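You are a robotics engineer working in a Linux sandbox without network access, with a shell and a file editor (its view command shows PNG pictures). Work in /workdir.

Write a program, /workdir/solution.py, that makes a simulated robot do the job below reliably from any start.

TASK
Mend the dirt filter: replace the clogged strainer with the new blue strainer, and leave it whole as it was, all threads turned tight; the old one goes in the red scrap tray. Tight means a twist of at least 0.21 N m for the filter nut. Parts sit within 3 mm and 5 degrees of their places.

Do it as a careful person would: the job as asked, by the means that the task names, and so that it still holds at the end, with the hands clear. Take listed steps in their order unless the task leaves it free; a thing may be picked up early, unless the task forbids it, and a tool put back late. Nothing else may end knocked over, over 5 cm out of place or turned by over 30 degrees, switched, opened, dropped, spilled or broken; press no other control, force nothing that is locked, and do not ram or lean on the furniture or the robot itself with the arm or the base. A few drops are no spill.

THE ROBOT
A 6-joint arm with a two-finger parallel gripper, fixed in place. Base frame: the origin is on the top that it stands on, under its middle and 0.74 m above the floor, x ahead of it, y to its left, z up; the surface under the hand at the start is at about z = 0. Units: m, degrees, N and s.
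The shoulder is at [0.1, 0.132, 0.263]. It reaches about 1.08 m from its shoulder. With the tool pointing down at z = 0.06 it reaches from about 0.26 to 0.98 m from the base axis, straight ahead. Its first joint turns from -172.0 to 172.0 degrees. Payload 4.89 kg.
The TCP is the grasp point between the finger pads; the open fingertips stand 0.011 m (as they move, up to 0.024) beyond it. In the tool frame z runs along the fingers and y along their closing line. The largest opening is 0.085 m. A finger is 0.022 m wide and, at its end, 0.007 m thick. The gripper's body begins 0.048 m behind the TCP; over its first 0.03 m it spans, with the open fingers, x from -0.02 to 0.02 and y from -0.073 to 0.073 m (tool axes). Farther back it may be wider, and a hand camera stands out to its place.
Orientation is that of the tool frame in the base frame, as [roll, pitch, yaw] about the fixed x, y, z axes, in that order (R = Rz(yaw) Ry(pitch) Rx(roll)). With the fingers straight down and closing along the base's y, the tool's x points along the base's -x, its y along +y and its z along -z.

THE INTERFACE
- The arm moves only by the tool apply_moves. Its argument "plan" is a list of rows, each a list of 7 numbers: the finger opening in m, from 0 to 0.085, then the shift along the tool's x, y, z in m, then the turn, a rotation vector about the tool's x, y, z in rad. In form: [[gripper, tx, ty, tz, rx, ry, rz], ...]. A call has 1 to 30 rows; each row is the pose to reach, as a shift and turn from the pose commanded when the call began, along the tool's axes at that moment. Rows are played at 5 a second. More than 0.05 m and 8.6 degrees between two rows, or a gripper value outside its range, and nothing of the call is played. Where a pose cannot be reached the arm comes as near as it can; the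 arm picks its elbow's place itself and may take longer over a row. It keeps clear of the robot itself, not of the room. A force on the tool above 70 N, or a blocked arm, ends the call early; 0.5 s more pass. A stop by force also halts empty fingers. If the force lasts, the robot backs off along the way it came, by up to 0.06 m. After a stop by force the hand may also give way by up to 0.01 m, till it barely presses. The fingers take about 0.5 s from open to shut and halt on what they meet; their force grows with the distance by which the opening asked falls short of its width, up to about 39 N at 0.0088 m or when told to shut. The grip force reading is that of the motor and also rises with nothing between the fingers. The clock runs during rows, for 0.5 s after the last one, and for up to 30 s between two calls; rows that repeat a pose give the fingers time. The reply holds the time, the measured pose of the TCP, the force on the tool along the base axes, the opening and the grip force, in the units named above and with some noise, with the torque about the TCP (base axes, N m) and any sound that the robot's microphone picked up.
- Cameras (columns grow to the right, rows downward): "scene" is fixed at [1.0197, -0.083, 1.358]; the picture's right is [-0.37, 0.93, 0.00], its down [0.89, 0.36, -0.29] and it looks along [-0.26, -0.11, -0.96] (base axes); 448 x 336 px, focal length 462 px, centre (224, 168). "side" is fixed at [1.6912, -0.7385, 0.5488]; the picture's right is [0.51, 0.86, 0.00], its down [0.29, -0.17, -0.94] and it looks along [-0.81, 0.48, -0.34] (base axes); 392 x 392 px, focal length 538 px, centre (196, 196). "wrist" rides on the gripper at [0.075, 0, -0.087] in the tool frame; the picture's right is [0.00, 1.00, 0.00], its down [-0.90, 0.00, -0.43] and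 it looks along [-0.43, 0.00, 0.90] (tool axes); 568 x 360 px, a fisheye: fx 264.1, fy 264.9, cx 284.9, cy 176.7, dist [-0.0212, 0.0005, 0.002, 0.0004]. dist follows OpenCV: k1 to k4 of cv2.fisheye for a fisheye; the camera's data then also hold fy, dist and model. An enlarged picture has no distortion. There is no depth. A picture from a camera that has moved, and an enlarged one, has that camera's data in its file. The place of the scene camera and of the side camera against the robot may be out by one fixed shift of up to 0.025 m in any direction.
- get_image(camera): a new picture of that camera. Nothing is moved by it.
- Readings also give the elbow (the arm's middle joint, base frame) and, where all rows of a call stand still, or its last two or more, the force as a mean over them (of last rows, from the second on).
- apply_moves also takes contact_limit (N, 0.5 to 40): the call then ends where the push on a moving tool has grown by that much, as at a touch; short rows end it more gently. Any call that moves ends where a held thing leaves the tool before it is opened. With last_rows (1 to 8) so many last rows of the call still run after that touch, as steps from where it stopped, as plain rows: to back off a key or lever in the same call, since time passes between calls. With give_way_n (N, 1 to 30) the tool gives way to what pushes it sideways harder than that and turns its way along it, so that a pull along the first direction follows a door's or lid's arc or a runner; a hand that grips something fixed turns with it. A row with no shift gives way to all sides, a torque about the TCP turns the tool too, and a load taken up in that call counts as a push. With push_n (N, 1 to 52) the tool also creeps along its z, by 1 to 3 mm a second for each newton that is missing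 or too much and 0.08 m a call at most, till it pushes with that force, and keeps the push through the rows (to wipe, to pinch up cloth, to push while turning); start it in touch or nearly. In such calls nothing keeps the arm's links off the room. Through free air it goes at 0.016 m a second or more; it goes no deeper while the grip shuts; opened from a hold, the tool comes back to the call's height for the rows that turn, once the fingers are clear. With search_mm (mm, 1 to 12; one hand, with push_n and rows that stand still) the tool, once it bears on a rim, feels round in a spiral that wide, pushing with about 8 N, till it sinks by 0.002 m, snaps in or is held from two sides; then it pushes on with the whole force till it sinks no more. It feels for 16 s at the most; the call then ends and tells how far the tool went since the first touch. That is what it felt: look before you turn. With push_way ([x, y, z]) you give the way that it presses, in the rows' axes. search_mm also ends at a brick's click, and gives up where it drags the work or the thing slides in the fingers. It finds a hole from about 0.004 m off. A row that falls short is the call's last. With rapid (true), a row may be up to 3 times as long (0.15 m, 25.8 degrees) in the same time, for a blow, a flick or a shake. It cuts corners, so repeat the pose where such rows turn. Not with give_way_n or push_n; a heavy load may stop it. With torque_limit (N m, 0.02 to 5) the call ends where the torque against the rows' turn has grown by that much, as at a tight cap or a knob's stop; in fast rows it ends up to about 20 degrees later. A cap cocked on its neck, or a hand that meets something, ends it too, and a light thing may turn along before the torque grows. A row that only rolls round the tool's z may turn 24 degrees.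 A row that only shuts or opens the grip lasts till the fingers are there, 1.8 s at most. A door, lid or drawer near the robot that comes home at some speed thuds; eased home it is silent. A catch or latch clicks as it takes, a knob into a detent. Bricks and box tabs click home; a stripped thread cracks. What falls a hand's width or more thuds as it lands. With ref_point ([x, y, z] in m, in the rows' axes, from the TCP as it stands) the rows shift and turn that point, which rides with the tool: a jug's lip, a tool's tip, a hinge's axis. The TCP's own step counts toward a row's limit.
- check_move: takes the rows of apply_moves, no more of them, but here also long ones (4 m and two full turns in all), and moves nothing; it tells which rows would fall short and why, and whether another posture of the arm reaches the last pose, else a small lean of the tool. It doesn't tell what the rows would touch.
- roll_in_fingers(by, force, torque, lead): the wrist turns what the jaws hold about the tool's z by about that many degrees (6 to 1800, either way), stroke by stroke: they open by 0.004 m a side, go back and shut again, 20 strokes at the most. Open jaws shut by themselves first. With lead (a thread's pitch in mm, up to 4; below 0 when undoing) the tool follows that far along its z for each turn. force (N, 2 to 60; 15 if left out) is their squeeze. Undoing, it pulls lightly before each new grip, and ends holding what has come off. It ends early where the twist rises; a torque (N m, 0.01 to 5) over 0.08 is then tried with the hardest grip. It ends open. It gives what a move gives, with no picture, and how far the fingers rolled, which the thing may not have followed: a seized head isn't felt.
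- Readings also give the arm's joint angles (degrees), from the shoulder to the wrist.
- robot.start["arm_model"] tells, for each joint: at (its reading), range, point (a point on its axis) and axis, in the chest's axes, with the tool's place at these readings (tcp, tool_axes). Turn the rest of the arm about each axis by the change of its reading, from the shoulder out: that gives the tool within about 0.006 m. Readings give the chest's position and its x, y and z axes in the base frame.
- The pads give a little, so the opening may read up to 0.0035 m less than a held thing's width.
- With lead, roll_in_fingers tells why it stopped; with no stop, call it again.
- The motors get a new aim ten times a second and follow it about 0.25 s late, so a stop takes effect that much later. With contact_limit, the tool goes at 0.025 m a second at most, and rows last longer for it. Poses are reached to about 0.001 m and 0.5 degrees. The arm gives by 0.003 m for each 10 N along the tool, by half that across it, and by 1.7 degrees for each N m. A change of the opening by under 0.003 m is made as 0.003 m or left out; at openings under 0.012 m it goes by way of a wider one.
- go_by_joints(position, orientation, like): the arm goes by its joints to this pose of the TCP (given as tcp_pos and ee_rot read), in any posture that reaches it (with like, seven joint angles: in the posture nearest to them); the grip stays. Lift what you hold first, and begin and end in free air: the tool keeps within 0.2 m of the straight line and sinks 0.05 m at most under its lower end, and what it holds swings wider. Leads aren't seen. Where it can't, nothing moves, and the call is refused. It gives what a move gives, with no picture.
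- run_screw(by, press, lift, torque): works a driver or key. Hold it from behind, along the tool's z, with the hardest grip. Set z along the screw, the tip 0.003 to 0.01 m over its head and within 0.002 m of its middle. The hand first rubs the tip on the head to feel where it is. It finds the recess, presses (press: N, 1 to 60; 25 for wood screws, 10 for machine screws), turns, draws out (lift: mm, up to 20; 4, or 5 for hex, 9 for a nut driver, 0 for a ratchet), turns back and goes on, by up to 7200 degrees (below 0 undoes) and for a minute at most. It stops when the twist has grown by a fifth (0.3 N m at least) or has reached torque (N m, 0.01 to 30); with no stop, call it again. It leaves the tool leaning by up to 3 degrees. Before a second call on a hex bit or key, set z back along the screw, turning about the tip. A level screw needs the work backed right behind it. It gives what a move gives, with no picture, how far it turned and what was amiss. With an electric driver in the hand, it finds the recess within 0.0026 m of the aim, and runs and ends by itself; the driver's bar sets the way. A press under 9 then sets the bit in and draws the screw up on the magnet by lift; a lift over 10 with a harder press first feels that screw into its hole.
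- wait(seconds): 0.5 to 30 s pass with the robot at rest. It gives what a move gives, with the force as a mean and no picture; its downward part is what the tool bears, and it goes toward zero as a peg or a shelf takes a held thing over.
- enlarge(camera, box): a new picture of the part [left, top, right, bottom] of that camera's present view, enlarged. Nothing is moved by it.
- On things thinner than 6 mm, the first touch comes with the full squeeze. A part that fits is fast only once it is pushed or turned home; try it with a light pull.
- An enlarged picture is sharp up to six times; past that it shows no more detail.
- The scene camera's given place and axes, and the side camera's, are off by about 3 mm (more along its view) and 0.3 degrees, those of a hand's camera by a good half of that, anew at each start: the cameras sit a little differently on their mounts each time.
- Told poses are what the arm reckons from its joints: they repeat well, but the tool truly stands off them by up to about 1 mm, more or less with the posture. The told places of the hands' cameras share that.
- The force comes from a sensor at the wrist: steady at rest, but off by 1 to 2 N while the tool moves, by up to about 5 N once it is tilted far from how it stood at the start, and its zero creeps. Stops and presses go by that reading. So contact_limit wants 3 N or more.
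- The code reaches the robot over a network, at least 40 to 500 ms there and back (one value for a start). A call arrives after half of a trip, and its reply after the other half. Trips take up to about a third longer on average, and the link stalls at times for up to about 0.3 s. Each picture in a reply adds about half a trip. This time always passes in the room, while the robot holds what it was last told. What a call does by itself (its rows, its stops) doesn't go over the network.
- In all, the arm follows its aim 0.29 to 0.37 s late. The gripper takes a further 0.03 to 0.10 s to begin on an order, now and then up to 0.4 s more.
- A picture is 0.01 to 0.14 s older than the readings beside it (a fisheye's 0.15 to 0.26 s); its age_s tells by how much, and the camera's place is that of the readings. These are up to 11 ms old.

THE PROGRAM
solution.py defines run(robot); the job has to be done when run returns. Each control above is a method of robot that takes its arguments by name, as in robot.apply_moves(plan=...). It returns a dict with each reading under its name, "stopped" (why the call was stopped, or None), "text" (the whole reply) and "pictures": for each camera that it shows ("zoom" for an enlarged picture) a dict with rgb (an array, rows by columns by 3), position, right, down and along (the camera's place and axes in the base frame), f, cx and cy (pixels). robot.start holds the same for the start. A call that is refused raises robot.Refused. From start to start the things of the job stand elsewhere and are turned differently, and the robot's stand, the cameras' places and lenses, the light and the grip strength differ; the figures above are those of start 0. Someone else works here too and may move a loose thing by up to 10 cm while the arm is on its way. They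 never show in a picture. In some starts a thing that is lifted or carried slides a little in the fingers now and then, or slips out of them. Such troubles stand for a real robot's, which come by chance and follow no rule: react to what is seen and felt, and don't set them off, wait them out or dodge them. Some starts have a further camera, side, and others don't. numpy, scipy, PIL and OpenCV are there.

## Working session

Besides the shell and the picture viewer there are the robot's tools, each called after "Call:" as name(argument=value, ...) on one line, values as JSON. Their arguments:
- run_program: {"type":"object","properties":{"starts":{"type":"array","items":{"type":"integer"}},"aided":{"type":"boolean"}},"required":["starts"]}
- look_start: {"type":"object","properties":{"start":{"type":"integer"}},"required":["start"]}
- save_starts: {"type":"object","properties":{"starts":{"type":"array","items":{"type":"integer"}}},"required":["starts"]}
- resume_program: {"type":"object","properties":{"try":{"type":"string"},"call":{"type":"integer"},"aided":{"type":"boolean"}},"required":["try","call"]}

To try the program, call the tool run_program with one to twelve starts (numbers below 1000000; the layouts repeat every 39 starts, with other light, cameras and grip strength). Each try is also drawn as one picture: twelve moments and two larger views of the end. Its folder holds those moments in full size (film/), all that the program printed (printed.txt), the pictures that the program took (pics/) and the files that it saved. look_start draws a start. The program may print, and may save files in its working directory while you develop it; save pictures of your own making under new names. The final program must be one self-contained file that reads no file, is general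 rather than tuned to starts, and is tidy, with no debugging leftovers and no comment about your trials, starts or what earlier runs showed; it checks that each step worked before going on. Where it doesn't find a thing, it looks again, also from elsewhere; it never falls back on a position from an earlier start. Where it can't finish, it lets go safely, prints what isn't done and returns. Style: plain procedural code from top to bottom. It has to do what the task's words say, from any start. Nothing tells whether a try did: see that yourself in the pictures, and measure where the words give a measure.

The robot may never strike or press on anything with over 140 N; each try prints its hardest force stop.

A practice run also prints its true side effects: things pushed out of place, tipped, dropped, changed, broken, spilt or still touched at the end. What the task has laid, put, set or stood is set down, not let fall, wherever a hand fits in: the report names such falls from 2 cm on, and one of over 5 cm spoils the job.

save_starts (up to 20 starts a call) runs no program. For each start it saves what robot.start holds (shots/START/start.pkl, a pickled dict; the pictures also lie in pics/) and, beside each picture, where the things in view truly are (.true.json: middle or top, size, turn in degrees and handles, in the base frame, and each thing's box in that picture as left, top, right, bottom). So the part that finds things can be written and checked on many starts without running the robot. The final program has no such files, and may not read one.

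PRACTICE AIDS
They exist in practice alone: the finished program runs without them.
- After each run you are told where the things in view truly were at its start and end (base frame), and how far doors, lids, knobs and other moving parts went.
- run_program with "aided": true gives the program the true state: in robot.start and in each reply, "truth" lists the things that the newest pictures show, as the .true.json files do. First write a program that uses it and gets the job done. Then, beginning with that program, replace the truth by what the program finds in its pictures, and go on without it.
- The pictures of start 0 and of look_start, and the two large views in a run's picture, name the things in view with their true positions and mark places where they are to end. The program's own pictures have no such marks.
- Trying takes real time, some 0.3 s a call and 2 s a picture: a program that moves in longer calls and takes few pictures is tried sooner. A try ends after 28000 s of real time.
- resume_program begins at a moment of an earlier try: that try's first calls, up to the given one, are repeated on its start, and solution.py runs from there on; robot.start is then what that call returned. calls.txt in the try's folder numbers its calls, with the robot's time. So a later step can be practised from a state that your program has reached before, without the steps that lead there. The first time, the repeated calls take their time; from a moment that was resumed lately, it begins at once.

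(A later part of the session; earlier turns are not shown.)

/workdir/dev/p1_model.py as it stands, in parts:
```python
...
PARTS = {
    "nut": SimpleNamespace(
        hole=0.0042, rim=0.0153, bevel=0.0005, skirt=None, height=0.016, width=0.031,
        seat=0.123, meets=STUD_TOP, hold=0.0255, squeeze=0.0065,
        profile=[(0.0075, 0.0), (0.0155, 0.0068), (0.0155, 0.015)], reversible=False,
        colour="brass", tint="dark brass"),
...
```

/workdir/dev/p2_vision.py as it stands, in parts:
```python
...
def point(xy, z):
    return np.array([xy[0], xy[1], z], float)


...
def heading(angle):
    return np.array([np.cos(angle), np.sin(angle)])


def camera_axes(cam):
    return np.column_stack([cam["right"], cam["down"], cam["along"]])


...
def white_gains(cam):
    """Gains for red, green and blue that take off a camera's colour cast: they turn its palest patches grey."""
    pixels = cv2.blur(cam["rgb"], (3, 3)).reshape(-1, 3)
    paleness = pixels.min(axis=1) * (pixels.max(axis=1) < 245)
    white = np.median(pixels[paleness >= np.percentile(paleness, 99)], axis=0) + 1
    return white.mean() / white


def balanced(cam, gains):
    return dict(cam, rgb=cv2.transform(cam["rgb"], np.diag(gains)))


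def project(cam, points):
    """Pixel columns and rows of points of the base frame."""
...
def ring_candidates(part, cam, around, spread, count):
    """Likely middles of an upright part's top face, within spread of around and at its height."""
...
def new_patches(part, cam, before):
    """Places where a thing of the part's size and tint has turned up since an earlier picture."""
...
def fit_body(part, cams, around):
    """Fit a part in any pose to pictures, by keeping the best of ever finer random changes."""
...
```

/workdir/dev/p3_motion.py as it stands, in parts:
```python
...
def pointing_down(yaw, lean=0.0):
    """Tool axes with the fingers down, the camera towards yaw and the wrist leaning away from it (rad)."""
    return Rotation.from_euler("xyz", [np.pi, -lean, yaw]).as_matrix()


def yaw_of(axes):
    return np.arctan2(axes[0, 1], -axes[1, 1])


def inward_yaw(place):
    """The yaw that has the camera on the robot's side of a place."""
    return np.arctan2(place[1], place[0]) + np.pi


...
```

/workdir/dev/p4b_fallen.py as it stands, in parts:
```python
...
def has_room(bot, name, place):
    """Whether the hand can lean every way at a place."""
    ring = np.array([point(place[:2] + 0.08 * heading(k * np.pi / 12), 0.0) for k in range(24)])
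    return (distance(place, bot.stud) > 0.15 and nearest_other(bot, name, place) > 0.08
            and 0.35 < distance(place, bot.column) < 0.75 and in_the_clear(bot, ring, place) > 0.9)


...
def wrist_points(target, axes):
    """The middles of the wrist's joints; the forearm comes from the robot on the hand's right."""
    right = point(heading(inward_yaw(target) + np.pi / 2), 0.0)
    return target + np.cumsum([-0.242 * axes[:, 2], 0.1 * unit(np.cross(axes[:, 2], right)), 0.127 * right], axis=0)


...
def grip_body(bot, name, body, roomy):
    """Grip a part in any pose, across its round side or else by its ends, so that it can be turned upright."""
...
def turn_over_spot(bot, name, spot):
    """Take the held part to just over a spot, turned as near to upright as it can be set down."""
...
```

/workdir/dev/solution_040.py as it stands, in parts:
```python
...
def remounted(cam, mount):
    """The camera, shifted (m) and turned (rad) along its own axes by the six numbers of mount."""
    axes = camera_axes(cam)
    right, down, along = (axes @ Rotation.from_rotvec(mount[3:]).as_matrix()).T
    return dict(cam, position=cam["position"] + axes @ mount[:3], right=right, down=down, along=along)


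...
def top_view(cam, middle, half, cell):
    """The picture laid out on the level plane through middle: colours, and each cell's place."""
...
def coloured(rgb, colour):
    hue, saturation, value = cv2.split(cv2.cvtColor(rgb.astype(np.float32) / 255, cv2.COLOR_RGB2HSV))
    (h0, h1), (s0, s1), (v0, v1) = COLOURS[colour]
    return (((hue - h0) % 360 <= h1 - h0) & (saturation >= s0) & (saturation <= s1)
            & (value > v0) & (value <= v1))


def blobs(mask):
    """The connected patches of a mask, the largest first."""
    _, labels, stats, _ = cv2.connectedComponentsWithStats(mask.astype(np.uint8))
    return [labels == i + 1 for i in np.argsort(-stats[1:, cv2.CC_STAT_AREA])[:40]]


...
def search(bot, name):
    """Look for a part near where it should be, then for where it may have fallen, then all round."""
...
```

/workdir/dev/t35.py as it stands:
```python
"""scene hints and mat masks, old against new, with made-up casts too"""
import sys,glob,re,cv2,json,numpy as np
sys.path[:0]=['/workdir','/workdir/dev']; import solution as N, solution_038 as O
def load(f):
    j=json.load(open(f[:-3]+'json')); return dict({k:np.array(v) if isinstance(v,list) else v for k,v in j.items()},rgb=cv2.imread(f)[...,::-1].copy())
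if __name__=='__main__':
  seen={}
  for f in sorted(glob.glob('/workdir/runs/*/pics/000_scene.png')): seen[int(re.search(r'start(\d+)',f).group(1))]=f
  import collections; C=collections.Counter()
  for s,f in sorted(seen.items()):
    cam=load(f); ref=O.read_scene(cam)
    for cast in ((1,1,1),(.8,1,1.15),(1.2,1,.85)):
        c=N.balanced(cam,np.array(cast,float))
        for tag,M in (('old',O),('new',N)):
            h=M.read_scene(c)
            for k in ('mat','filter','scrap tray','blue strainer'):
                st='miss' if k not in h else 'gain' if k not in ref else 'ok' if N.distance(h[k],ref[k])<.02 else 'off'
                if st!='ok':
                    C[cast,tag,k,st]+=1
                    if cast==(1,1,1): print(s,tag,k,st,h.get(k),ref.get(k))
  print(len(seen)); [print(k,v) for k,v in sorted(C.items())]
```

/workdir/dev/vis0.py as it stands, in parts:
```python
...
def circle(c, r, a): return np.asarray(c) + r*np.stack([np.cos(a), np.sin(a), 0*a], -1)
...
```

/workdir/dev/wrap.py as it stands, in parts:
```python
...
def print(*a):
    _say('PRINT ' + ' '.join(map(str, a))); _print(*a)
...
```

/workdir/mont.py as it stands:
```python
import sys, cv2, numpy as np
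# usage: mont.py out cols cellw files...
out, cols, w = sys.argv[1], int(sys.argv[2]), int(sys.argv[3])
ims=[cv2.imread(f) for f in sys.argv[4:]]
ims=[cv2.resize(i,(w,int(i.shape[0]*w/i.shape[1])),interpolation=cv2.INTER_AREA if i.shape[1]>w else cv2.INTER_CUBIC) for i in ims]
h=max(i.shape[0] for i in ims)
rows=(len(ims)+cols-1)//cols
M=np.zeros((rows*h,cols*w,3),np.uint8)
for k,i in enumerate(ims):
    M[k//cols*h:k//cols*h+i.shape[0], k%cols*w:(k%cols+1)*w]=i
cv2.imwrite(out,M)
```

View /tmp/m.png

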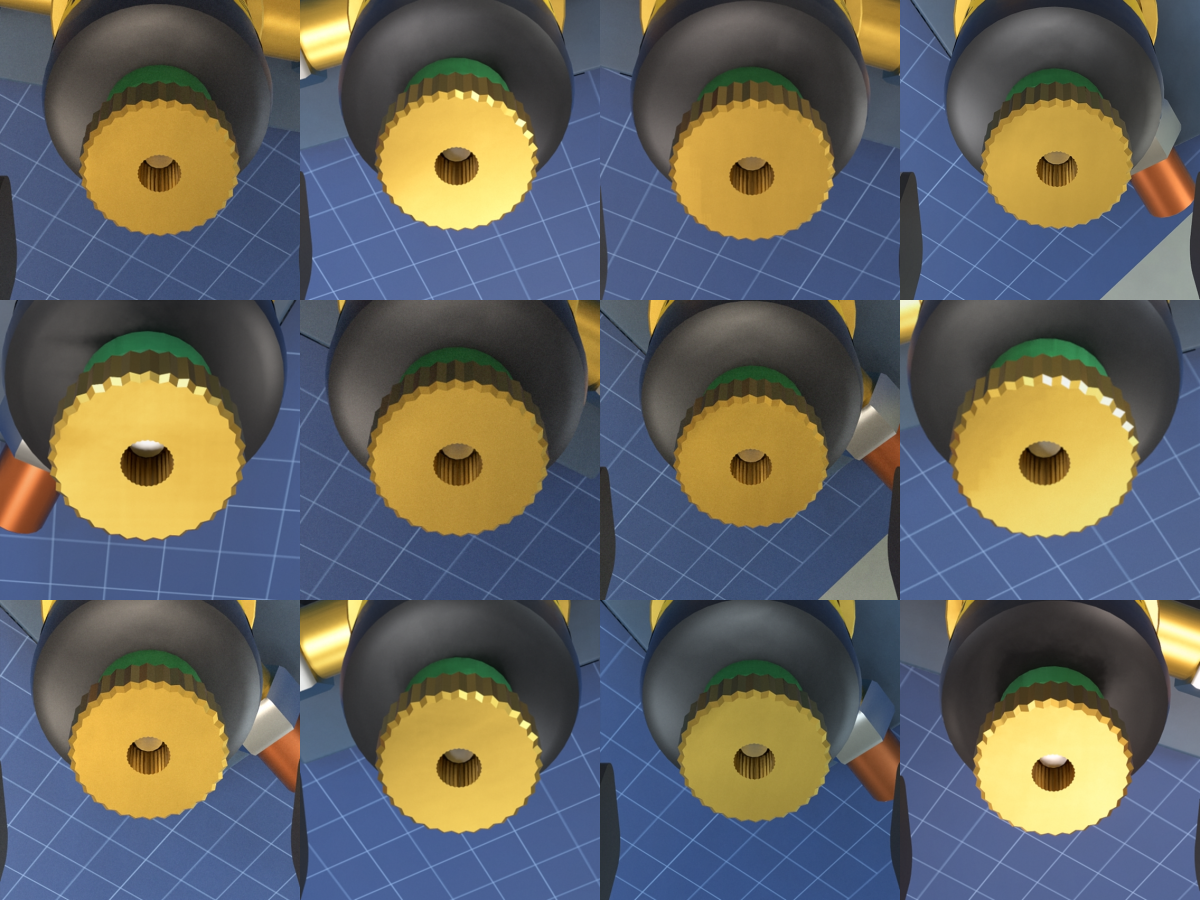

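View /workdir/runs/040_start214/film.png

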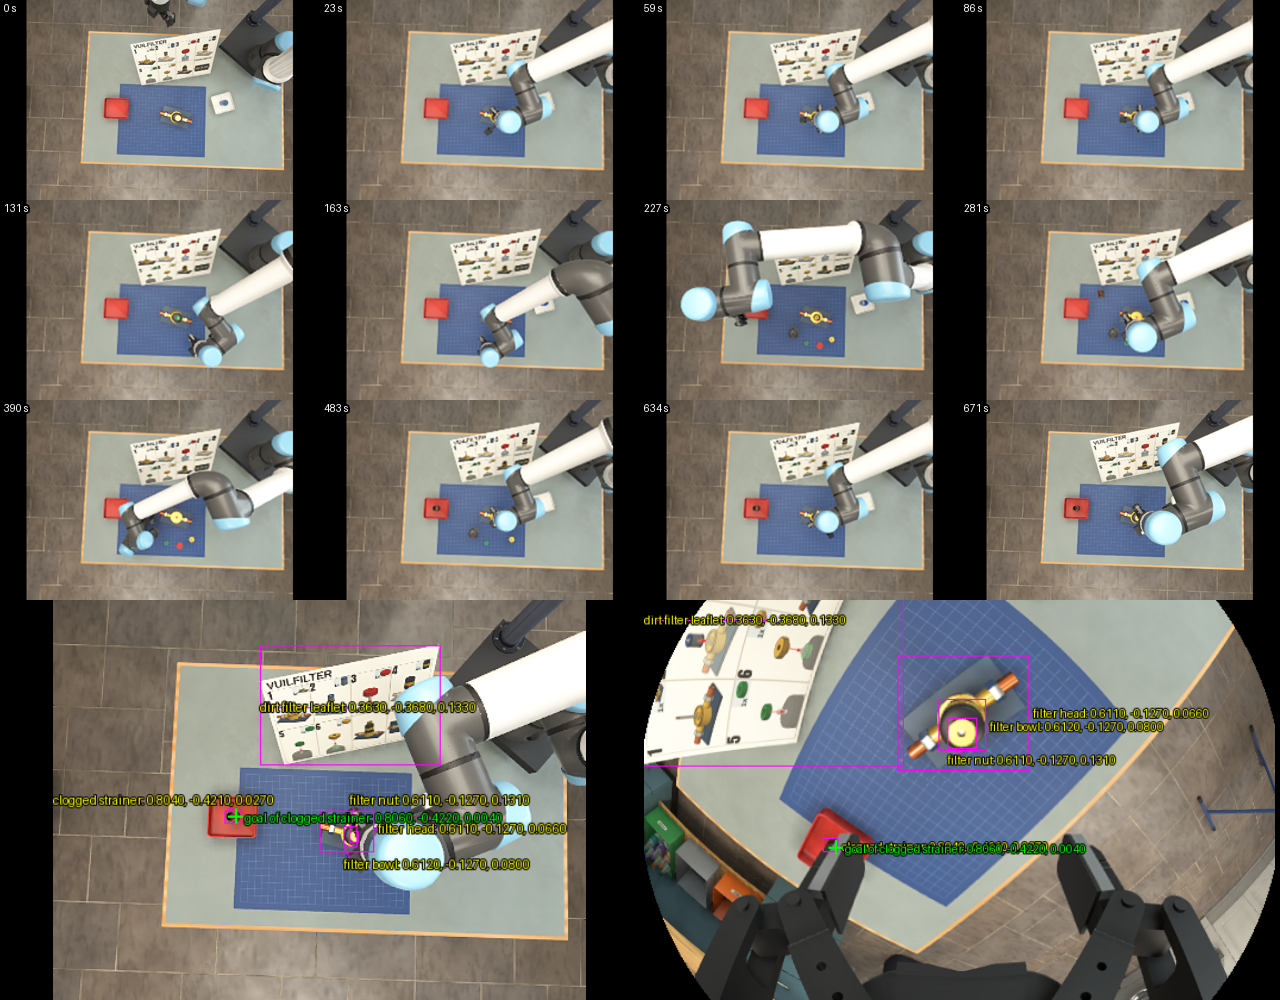

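View /tmp/m2.png

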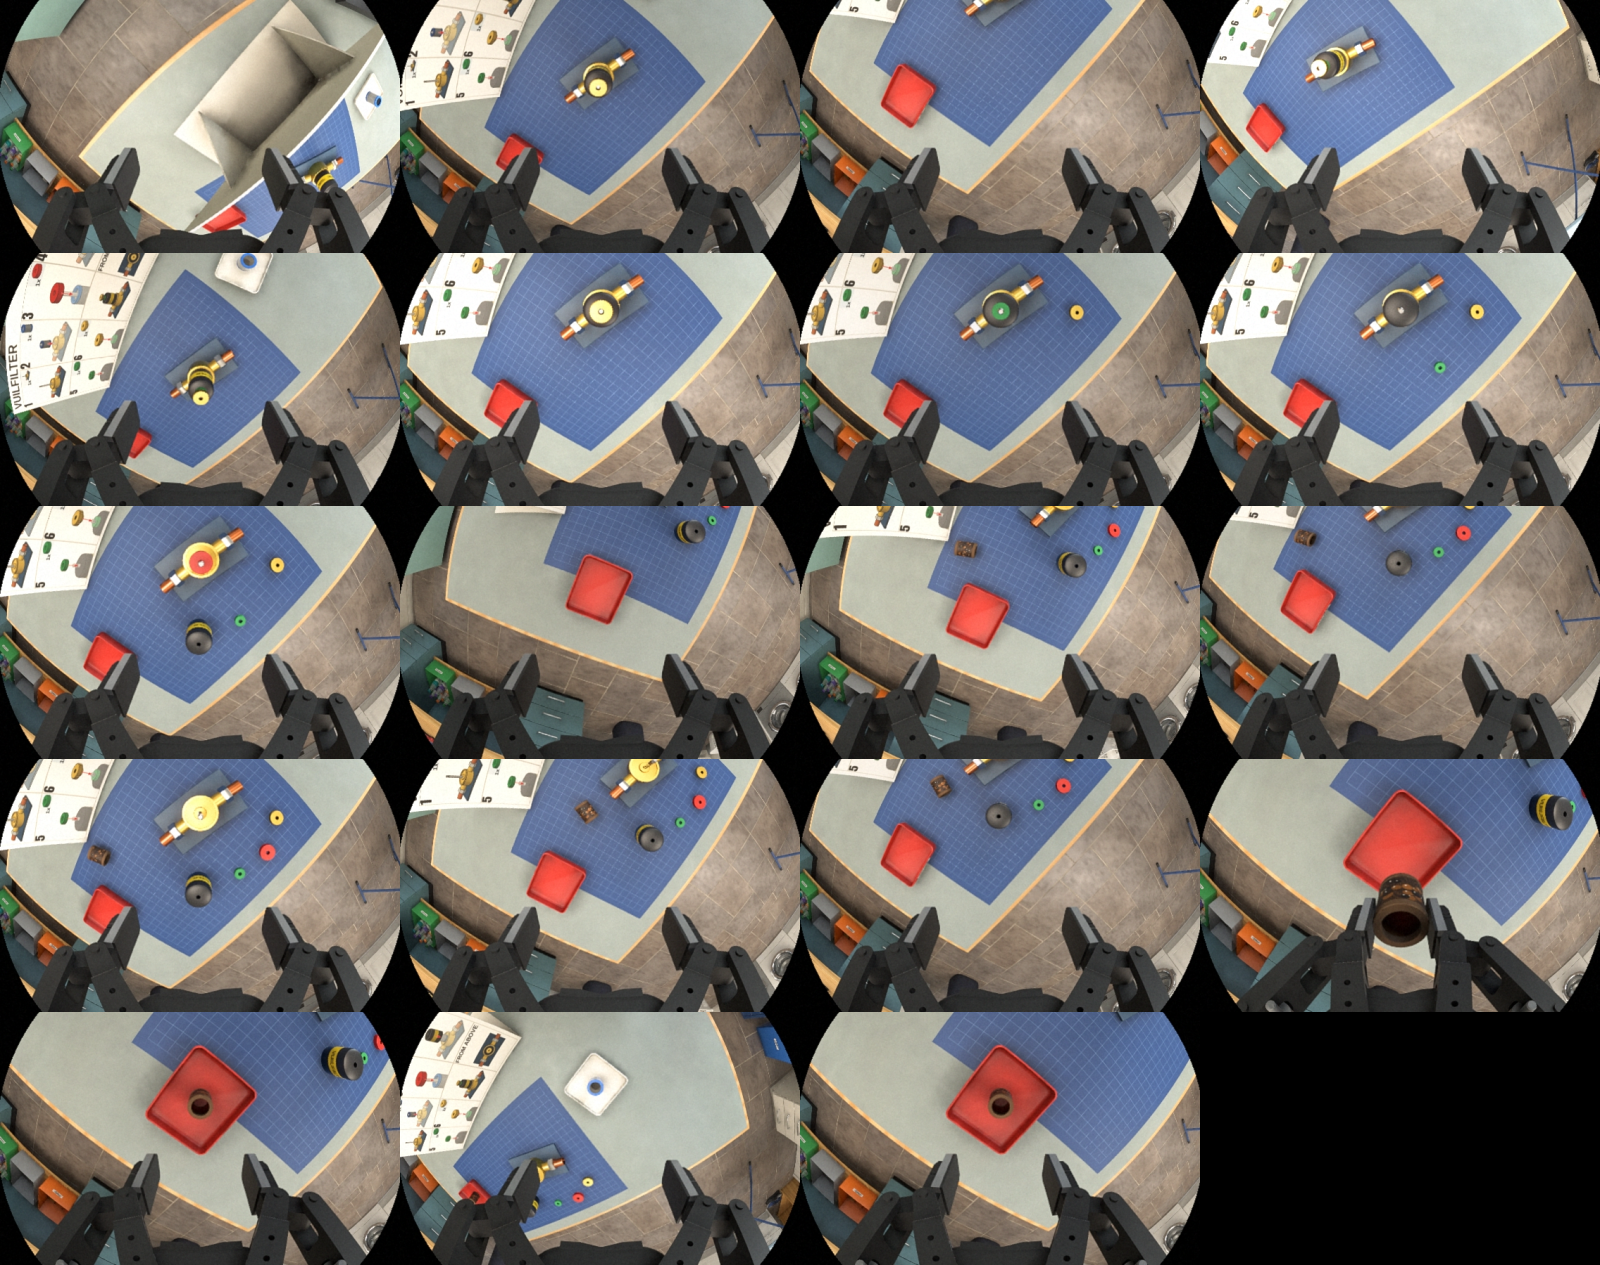

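```bash
cd /workdir && sed -n 255,285p runs/040_start214/calls.txt | tr '\n' ';'; echo; ls runs/040_start214/pics/*.png | xargs -n1 basename | sed -n '30,62p' | tr '\n' ' '; python - <<'E'
import json,glob
for f in glob.glob('/workdir/shots/19/pics/*scene*.true.json'):
    j=json.load(open(f)); j=j if isinstance(j,list) else j['things']
    print([t for t in j if 'leaf' in t['name']])
E
cat dev/t30.py; ls dev/x*.py; cat dev/x_test.py
```

```text
255 353.6 s wait;256 353.7 s enlarge;257 356.5 s apply_moves;258 357.6 s wait;259 357.8 s get_image;260 360.6 s apply_moves;261 361.7 s wait;262 361.9 s enlarge;263 364.5 s apply_moves;264 365.6 s wait;265 365.8 s enlarge;266 370.3 s apply_moves;267 371.4 s wait;268 371.5 s enlarge;269 375.8 s apply_moves;270 375.9 s check_move;271 378.3 s apply_moves;272 380.1 s apply_moves;273 386.9 s apply_moves;274 389.1 s apply_moves;275 390.2 s apply_moves;276 392.6 s apply_moves;277 392.9 s check_move;278 395.9 s apply_moves;279 398.6 s apply_moves;280 399.8 s apply_moves;281 401.8 s apply_moves;282 401.9 s check_move;283 403.7 s apply_moves;284 404.8 s wait;285 404.9 s enlarge;
184_zoom.png 189_wrist.png 193_zoom.png 204_zoom.png 208_wrist.png 210_zoom.png 213_zoom.png 215_zoom.png 217_zoom.png 220_wrist.png 223_zoom.png 227_zoom.png 230_zoom.png 235_wrist.png 262_zoom.png 272_zoom.png 281_zoom.png 285_wrist.png 287_zoom.png 290_zoom.png 292_zoom.png 294_zoom.png 297_wrist.png 300_zoom.png 303_zoom.png 307_zoom.png 325_zoom.png 333_wrist.png 335_zoom.png 342_zoom.png 345_wrist.png 350_wrist.png 352_zoom.png [{'name': 'dirt filter leaflet', 'centre': [0.38, -0.351, 0.133], 'size': [0.42, 0.193, 0.265], 'yaw': 142.0, 'tilt': 0, 'foot_top_z': [0.0, 0.265], 'box': [81, 26, 175, 224]}]
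# offline: how many regrips till a fallen part is upright (ideal outcomes)
import sys,numpy as np
from collections import Counter
G={}
exec(''.join(open(f'/workdir/dev/{f}.py').read() for f in 'p1_model p2_vision p3_motion p4_find p4b_fallen p5_job'.split()),G)
globals().update(G)
def _move(bot,target,axes=None,gap=None,**k):
    bot.tcp=bot.aim=np.array(target)
    if axes is not None: bot.axes=bot.aim_axes=axes
    if gap is not None: bot.gap=gap
    return False
def _close(bot,name,width): bot.gap=width-0.006; bot.held=name
G.update(move=_move,travel=_move,face=lambda *a:None,can_reach=lambda *a:True,close_on=_close,in_the_clear=lambda *a:1.0,
         fly=lambda bot,p:_move(bot,point(p,0.36),pointing_down(inward_yaw(p))))
_ch=G['cheapest']; H=[]
def ch(bot,o):
    r=_ch(bot,o); H.append((round(r.cost,2),round(np.degrees(yaw_of(r.axes)-inward_yaw(r.target)+np.pi)%360-180),round(np.degrees(np.arcsin(r.axes[2,0]))))); return r
G['cheapest']=ch
rng=np.random.default_rng(1); C=Counter(); N=Counter()
for it in range(240):
    az=rng.uniform(-1.1,1.5); r=rng.uniform(0.46,0.63); col=np.array([0.06,0]); stud=col+r*heading(az)
    name=list(PARTS)[it%6]; part=PARTS[name]
    bot=SimpleNamespace(column=col,stud=stud,hints={},failed_grips=[],places={},gap=0.085)
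    left=heading(az+np.pi/2); spots=[]
    cand=stud+np.mgrid[-.3:.3:.005,-.3:.3:.005].reshape(2,-1).T
    lim=rng.uniform(0.05,0.25)
    def newspot():
        d=np.linalg.norm(cand-stud,axis=1); rad=np.linalg.norm(cand-col,axis=1)
        room=np.minimum(lim+0.075-(cand-stud)@left, 0.15+(cand-stud)@heading(az))
        for s in spots: room=np.minimum(room,np.linalg.norm(cand-s,axis=1)-0.02)
        cost=d-0.85*(cand-stud)@left+8*np.maximum(0.075-room,0); cost[(d<.16)|(rad<.3)|(rad>.82)|(room<.055)]=9
        return cand[cost.argmin()]
    for k in range(rng.integers(1,6)): spots.append(newspot())
    rng.shuffle(spots)
    others=[n for n in list(PARTS)[:5] if n!=name]
    for k,n in enumerate(others): bot.places[n]=point(spots[k+1],0) if k+1<len(spots) else point(stud,PARTS[n].seat)
    spot=point(spots[0],0)
    axis=point(heading(rng.uniform(0,7)),rng.normal()*0.08) if part.reversible or it%12<6 else np.array([.05,.02,-1])
    axis=unit(axis); first='head' if axis[2]<-.5 else 'side'
    for step in range(1,13):
        body=SimpleNamespace(middle=spot+0.012*UP,axis=axis)
        grip_body(bot,name,body,True)
        if step%3==0: spots[0]=newspot(); spot=point(spots[0],0)
        turn_over_spot(bot,name,spot)
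        a=bot.axes@bot.grasp.axis
        if a[2]>0.9 or (part.reversible and a[2]<-.9): break
        axis=unit(point(a,rng.normal()*0.02+(-0.08 if it%2 else 0.03))) if abs(a[2])<.75 else unit(np.array([.05,.02,-1]))
    C[name,first,step]+=1
    if step>3: print(name,first,round(distance(spot,stud),3),round(nearest_other(bot,name,spot),3),[(float(a),b,c) for a,b,c in H[-6:]],np.round(axis,2))
for k in sorted(C): print(k,C[k])
dev/x1.py
dev/x2.py
dev/x3.py
dev/x4.py
dev/x5.py
dev/x_probe.py
dev/x_test.py
dev/x_test2.py
dev/x_tight.py
_ff = find_filter; _once = {}
def find_filter(bot):
    if not _once.get('f'):
        _once['f'] = 1; fly(bot, bot.tcp * 0.6)
    return _ff(bot)
_face = face
def face(bot, yaw):
    if bot.held == 'nut' and not _once.get('n'):
        _once['n'] = 1; bot.held = None; set_jaws(bot, 0.04); bot.places['nut'] = point(bot.tcp, 0.0)
        raise Mishap('test: nut released over the stud')
    return _face(bot, yaw)
_cg = check_grasp
def check_grasp(bot):
    if bot.held == 'nut' and is_on_stud(bot, bot.tcp) and not _once.get('m'):
        _once['m'] = 1; bot.held = None; set_jaws(bot, 0.04); bot.places['nut'] = point(bot.tcp, 0.0)
        raise Mishap('test: nut released over the stud')
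    return _cg(bot)
_trace('swing_round')
```

```bash
cd /workdir/dev && cat > t37.py <<'E'
from t35 import *
from types import SimpleNamespace as NS
np.set_printoptions(precision=3,suppress=True,linewidth=200)
d='/workdir/runs/040_start214/pics/'
g=N.white_gains(load(d+'000_wrist.png')); L=lambda n:N.balanced(load(d+n+'.png'),g)
name='clogged strainer'; part=N.PARTS[name]
sv=[(None,L(f'{k}_wrist')) for k in ('032','036','039')]
around=N.new_patches(part,L('220_wrist'),sv[0][1])[0]
body=N.fit_body(part,[L(f'{k}_zoom') for k in (223,227,230)],around); print(body)
bot=NS(column=np.array([.1,0]),stud=np.array([.611,-.127]),hints={},failed_grips=[],places={'nut':np.array([.6,.1,0])},gap=.085,survey=sv)
def mv(bot,t,axes=None,gap=None,**k):
    bot.tcp=bot.aim=np.array(t)
    if axes is not None: bot.axes=bot.aim_axes=axes
N.move=N.travel=mv; N.can_reach=lambda *a:True; N.close_on=lambda *a:None
N.fly=lambda bot,p:mv(bot,N.point(p,.36),N.pointing_down(N.inward_yaw(p)))
c=np.array([.38,-.351,0]); ex=N.point(N.heading(np.radians(142)),0); ey=N.point(N.heading(np.radians(52)),0)
loc=lambda p:(p-c)@np.column_stack([ex,ey,N.UP])
ch=N.cheapest
def ch2(bot,o):
    for r in sorted(o,key=lambda r:r.cost)[:5]:
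        print(round(r.cost,2),round(np.degrees(N.yaw_of(r.axes))),round(np.degrees(np.arcsin(r.axes[2,0]))),loc(r.target),*loc(N.wrist_points(r.target,r.axes)))
    return ch(bot,o)
N.cheapest=ch2; N.grip_body(bot,name,body,False)
# leaflet box drawn in survey pictures
out=[]
for _,cam in sv:
    im=cam['rgb'].copy()
    for y,z,col in ((.0965,0,(255,0,0)),(-.0965,.265,(0,255,0)),(-.03,.265,(255,0,255))):
        u,v=N.project(cam,c+np.outer(np.linspace(-.21,.21,40),ex)+y*ey+z*N.UP)
        for a,b in zip(u,v): cv2.circle(im,(int(a),int(b)),1,col,-1)
    out.append(im)
cv2.imwrite('/tmp/m.png',np.hstack(out)[...,::-1])
E
python t37.py; cd ../runs/040_start214/pics; python ../../../mont.py /tmp/m2.png 4 380 230_zoom.png 262_zoom.png 272_zoom.png 281_zoom.png
```

```text
namespace(middle=array([ 0.644, -0.372,  0.017]), axis=array([-0.584, -0.811, -0.034]), quality=0.8553447127342224)
0.27 54 -30 [-0.221  0.152  0.03 ] [-0.216  0.273  0.24 ] [-0.117  0.258  0.246] [-0.136  0.133  0.246]
0.29 -126 55 [-0.22   0.156  0.026] [-0.213  0.355  0.165] [-0.115  0.339  0.181] [-0.135  0.214  0.181]
0.38 54 -15 [-0.221  0.149  0.031] [-0.218  0.212  0.265] [-0.119  0.197  0.268] [-0.138  0.072  0.268]
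0.42 -126 45 [-0.22   0.155  0.028] [-0.214  0.326  0.199] [-0.116  0.311  0.21 ] [-0.135  0.185  0.21 ]
1.31 54 0 [-0.221  0.146  0.032] [-0.221  0.146  0.274] [-0.122  0.132  0.274] [-0.139  0.006  0.274]
```

View /tmp/m.png

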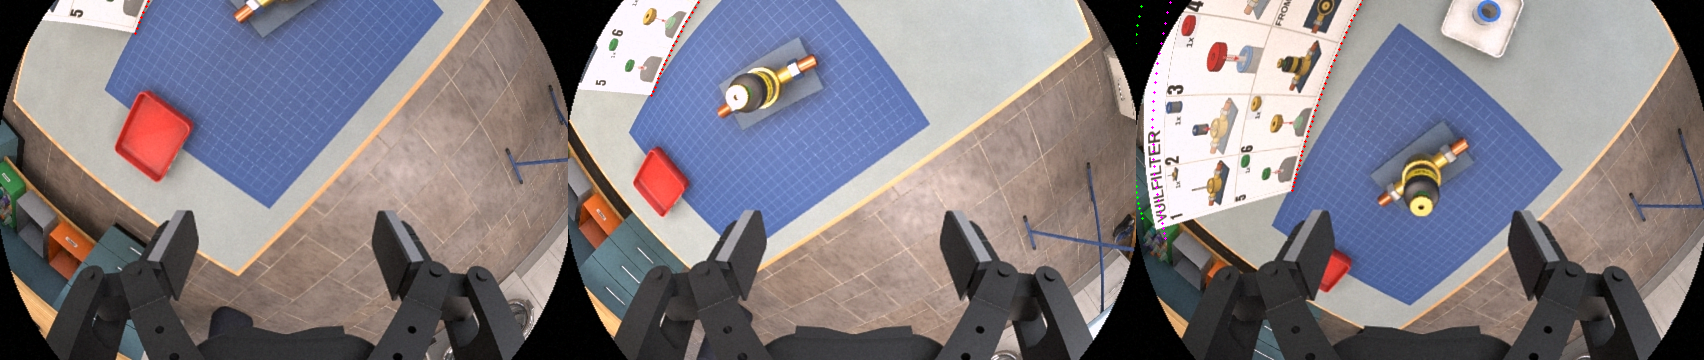

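View /tmp/m2.png

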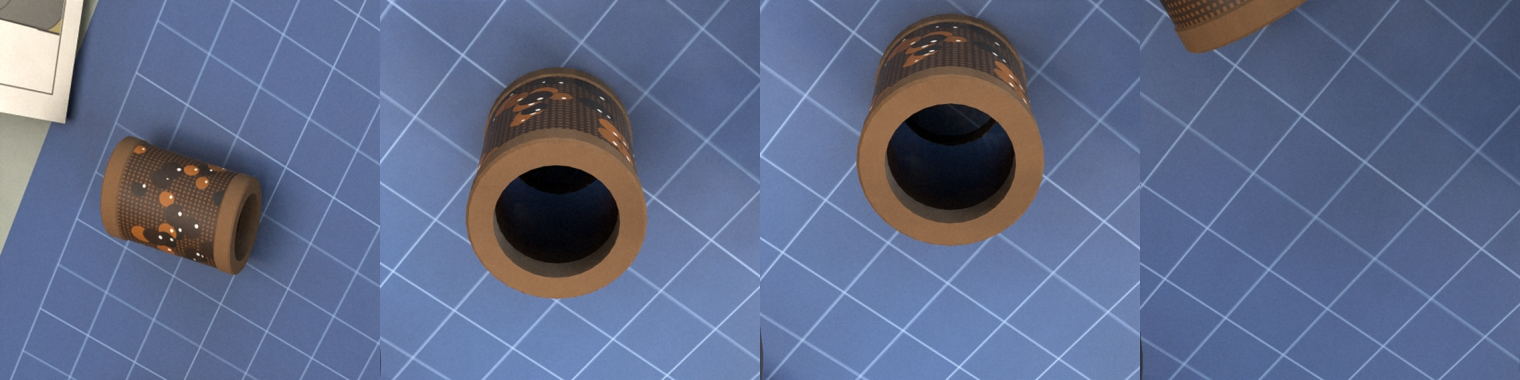

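```bash
cd /workdir/dev && for k in 262 272 281; do cat ../runs/040_start214/pics/${k}_zoom.json | cut -c1-150; echo; done; cat >> t37.py <<'E'
for k in ('262','272','281'):
    cam=L(k+'_zoom'); ray=N.camera_axes(cam)@[(284-cam['cx'])/cam['f'],(284-cam['cy'])/cam['f'],1]
    top=cam['position']+ray*(.046-cam['position'][2])/ray[2]; print(k,top,loc(top))
    if k=='262': spot=N.point(top,0)
cam=L('235_wrist')
for n in ('nut','seal collar','bowl','ring magnet'):
    bot.places[n]=N.point(N.ring_candidates(N.PARTS[n],cam,np.array([.73,-.05,N.PARTS[n].height]),.17,1)[0],0); print(n,bot.places[n])
N.face=lambda *a:None; bot.gap=.03
N.turn_over_spot(bot,name,spot)
E
python t37.py | tail -12
```

```text
{"position": [0.6536, -0.2484, 0.1922], "right": [0.2033, 0.9791, 0.0039], "down": [0.8857, -0.1855, 0.4255], "along": [0.4174, -0.0831, -0.9049], "f"

{"position": [0.6569, -0.2506, 0.1915], "right": [0.2032, 0.9791, -0.0005], "down": [0.8839, -0.1831, 0.4302], "along": [0.4212, -0.0879, -0.9027], "f

{"position": [0.6496, -0.2501, 0.192], "right": [0.2033, 0.9791, 0.0003], "down": [0.884, -0.1836, 0.4299], "along": [0.4209, -0.0871, -0.9029], "f": 

262 [ 0.722 -0.262  0.046] [-0.215  0.281  0.046]
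272 [ 0.726 -0.266  0.046] [-0.22   0.28   0.046]
281 [ 0.719 -0.264  0.046] [-0.213  0.277  0.046]
nut [0.645 0.027 0.   ]
seal collar [ 0.759 -0.068  0.   ]
bowl [ 0.764 -0.164  0.   ]
ring magnet [ 0.72 -0.    0.  ]
0.14 160 55 [-0.225  0.284  0.031] [-0.413  0.345  0.17 ] [-0.359  0.328  0.252] [-0.398  0.207  0.252]
0.23 160 45 [-0.223  0.284  0.036] [-0.386  0.337  0.207] [-0.319  0.315  0.277] [-0.358  0.194  0.277]
0.96 130 45 [-0.224  0.279  0.036] [-0.391  0.243  0.207] [-0.319  0.22   0.272] [-0.358  0.099  0.272]
1.24 160 -30 [-0.208  0.279  0.03 ] [-0.093  0.241  0.24 ] [-0.011  0.214  0.19 ] [-0.05   0.094  0.19 ]
1.32 -170 -30 [-0.21   0.276  0.03 ] [-0.129  0.186  0.24 ] [-0.044  0.159  0.195] [-0.083  0.038  0.195]
```

```bash
cd /workdir/dev && sed -n 200,254p ../runs/040_start214/calls.txt | tr '\n' ';'; cat >> t37.py <<'E'
out=[]
for k in ('208','220','235','285','297','350'):
    cam=L(k+'_wrist'); im=cam['rgb'].copy()
    u,v=N.project(cam,c+np.outer(np.linspace(-.21,.21,40),ex)+.0965*ey)
    for a,b in zip(u,v): cv2.circle(im,(int(a),int(b)),1,(255,0,0),-1)
    out.append(im[:200,:260])
cv2.imwrite('/tmp/m.png',np.hstack(out)[...,::-1])
E
python t37.py >/dev/null
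```

```text
200 281.0 s wait;201 281.1 s get_image;202 282.4 s apply_moves;203 284.4 s apply_moves;204 284.6 s check_move;205 286.4 s apply_moves;206 288.1 s apply_moves;207 294.9 s apply_moves;208 297.1 s apply_moves;209 299.0 s apply_moves;210 301.4 s apply_moves;211 303.1 s apply_moves;212 304.9 s apply_moves;213 306.5 s apply_moves;214 308.1 s apply_moves;215 309.5 s apply_moves;216 309.8 s check_move;217 309.9 s check_move;218 310.0 s check_move;219 312.2 s apply_moves;220 315.1 s apply_moves;221 316.4 s apply_moves;222 318.5 s apply_moves;223 318.6 s check_move;224 321.0 s apply_moves;225 322.4 s wait;226 322.5 s enlarge;227 323.6 s apply_moves;228 325.6 s apply_moves;229 326.7 s apply_moves;230 328.5 s apply_moves;231 329.7 s apply_moves;232 329.8 s check_move;233 331.2 s apply_moves;234 332.3 s wait;235 332.5 s enlarge;236 333.6 s apply_moves;237 335.6 s apply_moves;238 337.4 s apply_moves;239 339.2 s apply_moves;240 340.4 s apply_moves;241 340.6 s check_move;242 341.9 s apply_moves;243 343.1 s wait;244 343.2 s enlarge;245 345.5 s apply_moves;246 346.7 s apply_moves;247 347.9 s wait;248 348.0 s get_image;249 349.3 s wait;250 349.4 s enlarge;251 350.8 s wait;252 350.9 s enlarge;253 352.2 s wait;254 352.3 s enlarge;
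```

View /tmp/m.png

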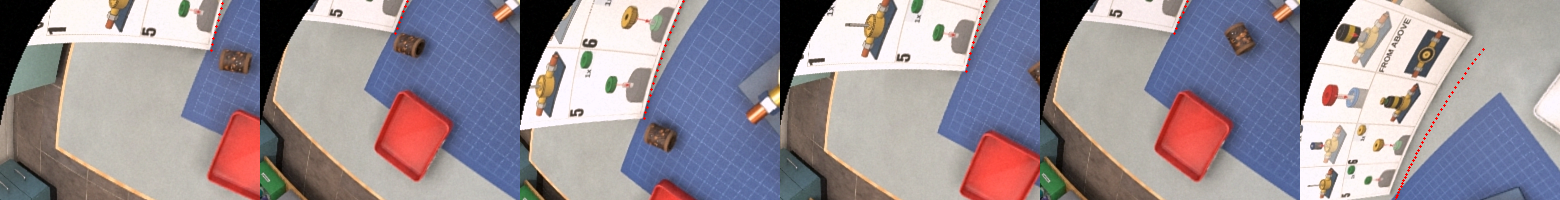

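```bash
cd /workdir/dev && cat >> t37.py <<'E'
print('second')
around=N.new_patches(part,L('297_wrist'),sv[0][1])[0]
body=N.fit_body(part,[L(f'{k}_zoom') for k in (300,303,307)],around); print(body,N.has_room(bot,name,body.middle))
bot.failed_grips=[]; N.grip_body(bot,name,body,True); bot.gap=.03; print(); N.turn_over_spot(bot,name,N.point(body.middle,0))
E
python t37.py | tail -13; ls ../runs/040_start214/film
```

```text
second
namespace(middle=array([ 0.666, -0.279,  0.018]), axis=array([0.962, 0.272, 0.013]), quality=0.7954069972038269) True
0.15 -164 55 [-0.187  0.241  0.026] [-0.304  0.401  0.165] [-0.24   0.383  0.239] [-0.275  0.261  0.239]
0.23 -164 -30 [-0.177  0.228  0.03 ] [-0.105  0.13   0.239] [-0.017  0.106  0.198] [-0.05  -0.016  0.198]
0.24 -164 45 [-0.186  0.24   0.027] [-0.287  0.378  0.199] [-0.212  0.357  0.26 ] [-0.246  0.235  0.26 ]
0.27 16 -30 [-0.185  0.238  0.03 ] [-0.256  0.336  0.239] [-0.168  0.311  0.28 ] [-0.202  0.189  0.28 ]
0.4 16 -15 [-0.183  0.236  0.031] [-0.22   0.286  0.265] [-0.125  0.26   0.285] [-0.159  0.138  0.285]

0.19 -173 -30 [-0.176  0.228  0.036] [-0.091  0.142  0.245] [-0.005  0.119  0.2  ] [-0.038 -0.004  0.2  ]
0.2 -143 -30 [-0.179  0.226  0.036] [-0.148  0.109  0.245] [-0.055  0.085  0.218] [-0.088 -0.038  0.218]
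0.2 157 -30 [-0.174  0.231  0.036] [-0.058  0.199  0.245] [0.026 0.176 0.195] [-0.008  0.054  0.195]
0.22 -113 -30 [-0.182  0.227  0.036] [-0.214  0.11   0.245] [-0.118  0.084  0.246] [-0.15  -0.038  0.246]
0.24 -83 -30 [-0.185  0.228  0.036] [-0.271  0.143  0.245] [-0.179  0.118  0.273] [-0.211 -0.004  0.273]
00_0s.png
01_23s.png
02_59s.png
03_86s.png
04_131s.png
05_163s.png
06_227s.png
07_281s.png
08_390s.png
09_483s.png
10_634s.png
11_671s.png
```

```bash
cd /workdir/dev && cat > t38a.py <<'E'
"""layouts from logged runs -> /tmp/layouts.pkl"""
import sys,glob,re,pickle,cv2,numpy as np
sys.path.insert(0,'/workdir/dev'); import solution_040 as S
out={}
for f in sorted(glob.glob('/workdir/runs/0[23]*/log.txt'),reverse=True):
    s=int(re.search(r'start(\d+)',f).group(1))
    if s%39 in out: continue
    try: rec=pickle.load(open(f.replace('log.txt','replies.pkl'),'rb'))
    except Exception: continue
    txt=open(f).read()
    if '< calibrate' not in txt or txt.count('< free_spot')<4: continue
    un=lambda c:dict(c,rgb=cv2.imdecode(c['rgb'],1))
    g=S.white_gains(un(rec[0][1]['pictures']['wrist']))
    after=txt[txt.index('< calibrate'):]; num=np.array(re.findall(r'-?\d+\.\d*',after.split('\n')[0]),float)
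    ns=[int(n) for n in re.findall(r"#(\d+) get_image \{'camera': 'wrist'",after)[:4]]
    cams=[S.balanced(S.remounted(un(rec[n][1]['pictures']['wrist']),num[:6]/1000),g) for n in ns]
    T={t['name']:t for _,r in rec[::-1] for t in r.get('truth',[])}
    spots=[np.array(re.findall(r'-?\d+\.\d*',l),float) for l in txt.split('\n') if l.startswith('< free_spot')][:4]
    st=rec[0][1]
    out[s%39]=dict(s=s,stud=num[6:8],cams=cams,leaf=T['dirt filter leaflet'],spots=spots,column=np.add(st['chest position'],st['arm_model']['point'][0])[:2])
pickle.dump(out,open('/tmp/layouts.pkl','wb')); print(sorted(out))
E
python t38a.py; cat > t38b.py <<'E'
import sys,pickle,cv2,numpy as np
import solution_040 as S
Ls=pickle.load(open('/tmp/layouts.pkl','rb')); tiles=[]
for k,L in sorted(Ls.items()):
    views=[S.top_view(c,S.point(L['stud'],0),.55,.005) for c in L['cams'][:3]]
    mat=np.any([S.coloured(r,'mat') for r,_ in views],axis=0); pl=views[0][1]
    m=S.blobs(cv2.medianBlur(mat.astype(np.uint8),9))[0]
    im=views[2][0].copy(); im[im.max(2)==0]=views[0][0][im.max(2)==0]
    cv2.polylines(im,[cv2.convexHull(cv2.findNonZero(m.astype(np.uint8)))],True,(0,255,0))
    c=np.array(L['leaf']['centre'][:2]); a=np.radians(L['leaf']['yaw']); ends=[c+x*S.heading(a)+.0965*S.heading(a-np.pi/2) for x in(-.21,.21)]
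    px=lambda p:tuple(int(v) for v in (p-L['stud'])/.005+110)
    cv2.line(im,px(ends[0]),px(ends[1]),(255,0,0)); cv2.circle(im,px(L['column']),4,(255,0,255),-1); tiles.append(im[::-1])
while len(tiles)%7: tiles.append(0*tiles[0])
cv2.imwrite('/tmp/m.png',np.vstack([np.hstack(tiles[i:i+7]) for i in range(0,len(tiles),7)])[...,::-1])
E
python t38b.py
```

```text
[0, 1, 2, 3, 4, 5, 6, 7, 8, 9, 10, 11, 12, 13, 14, 15, 16, 17, 18, 19, 20, 21, 22, 23, 24, 25, 26, 27, 28, 29, 33, 37]
```

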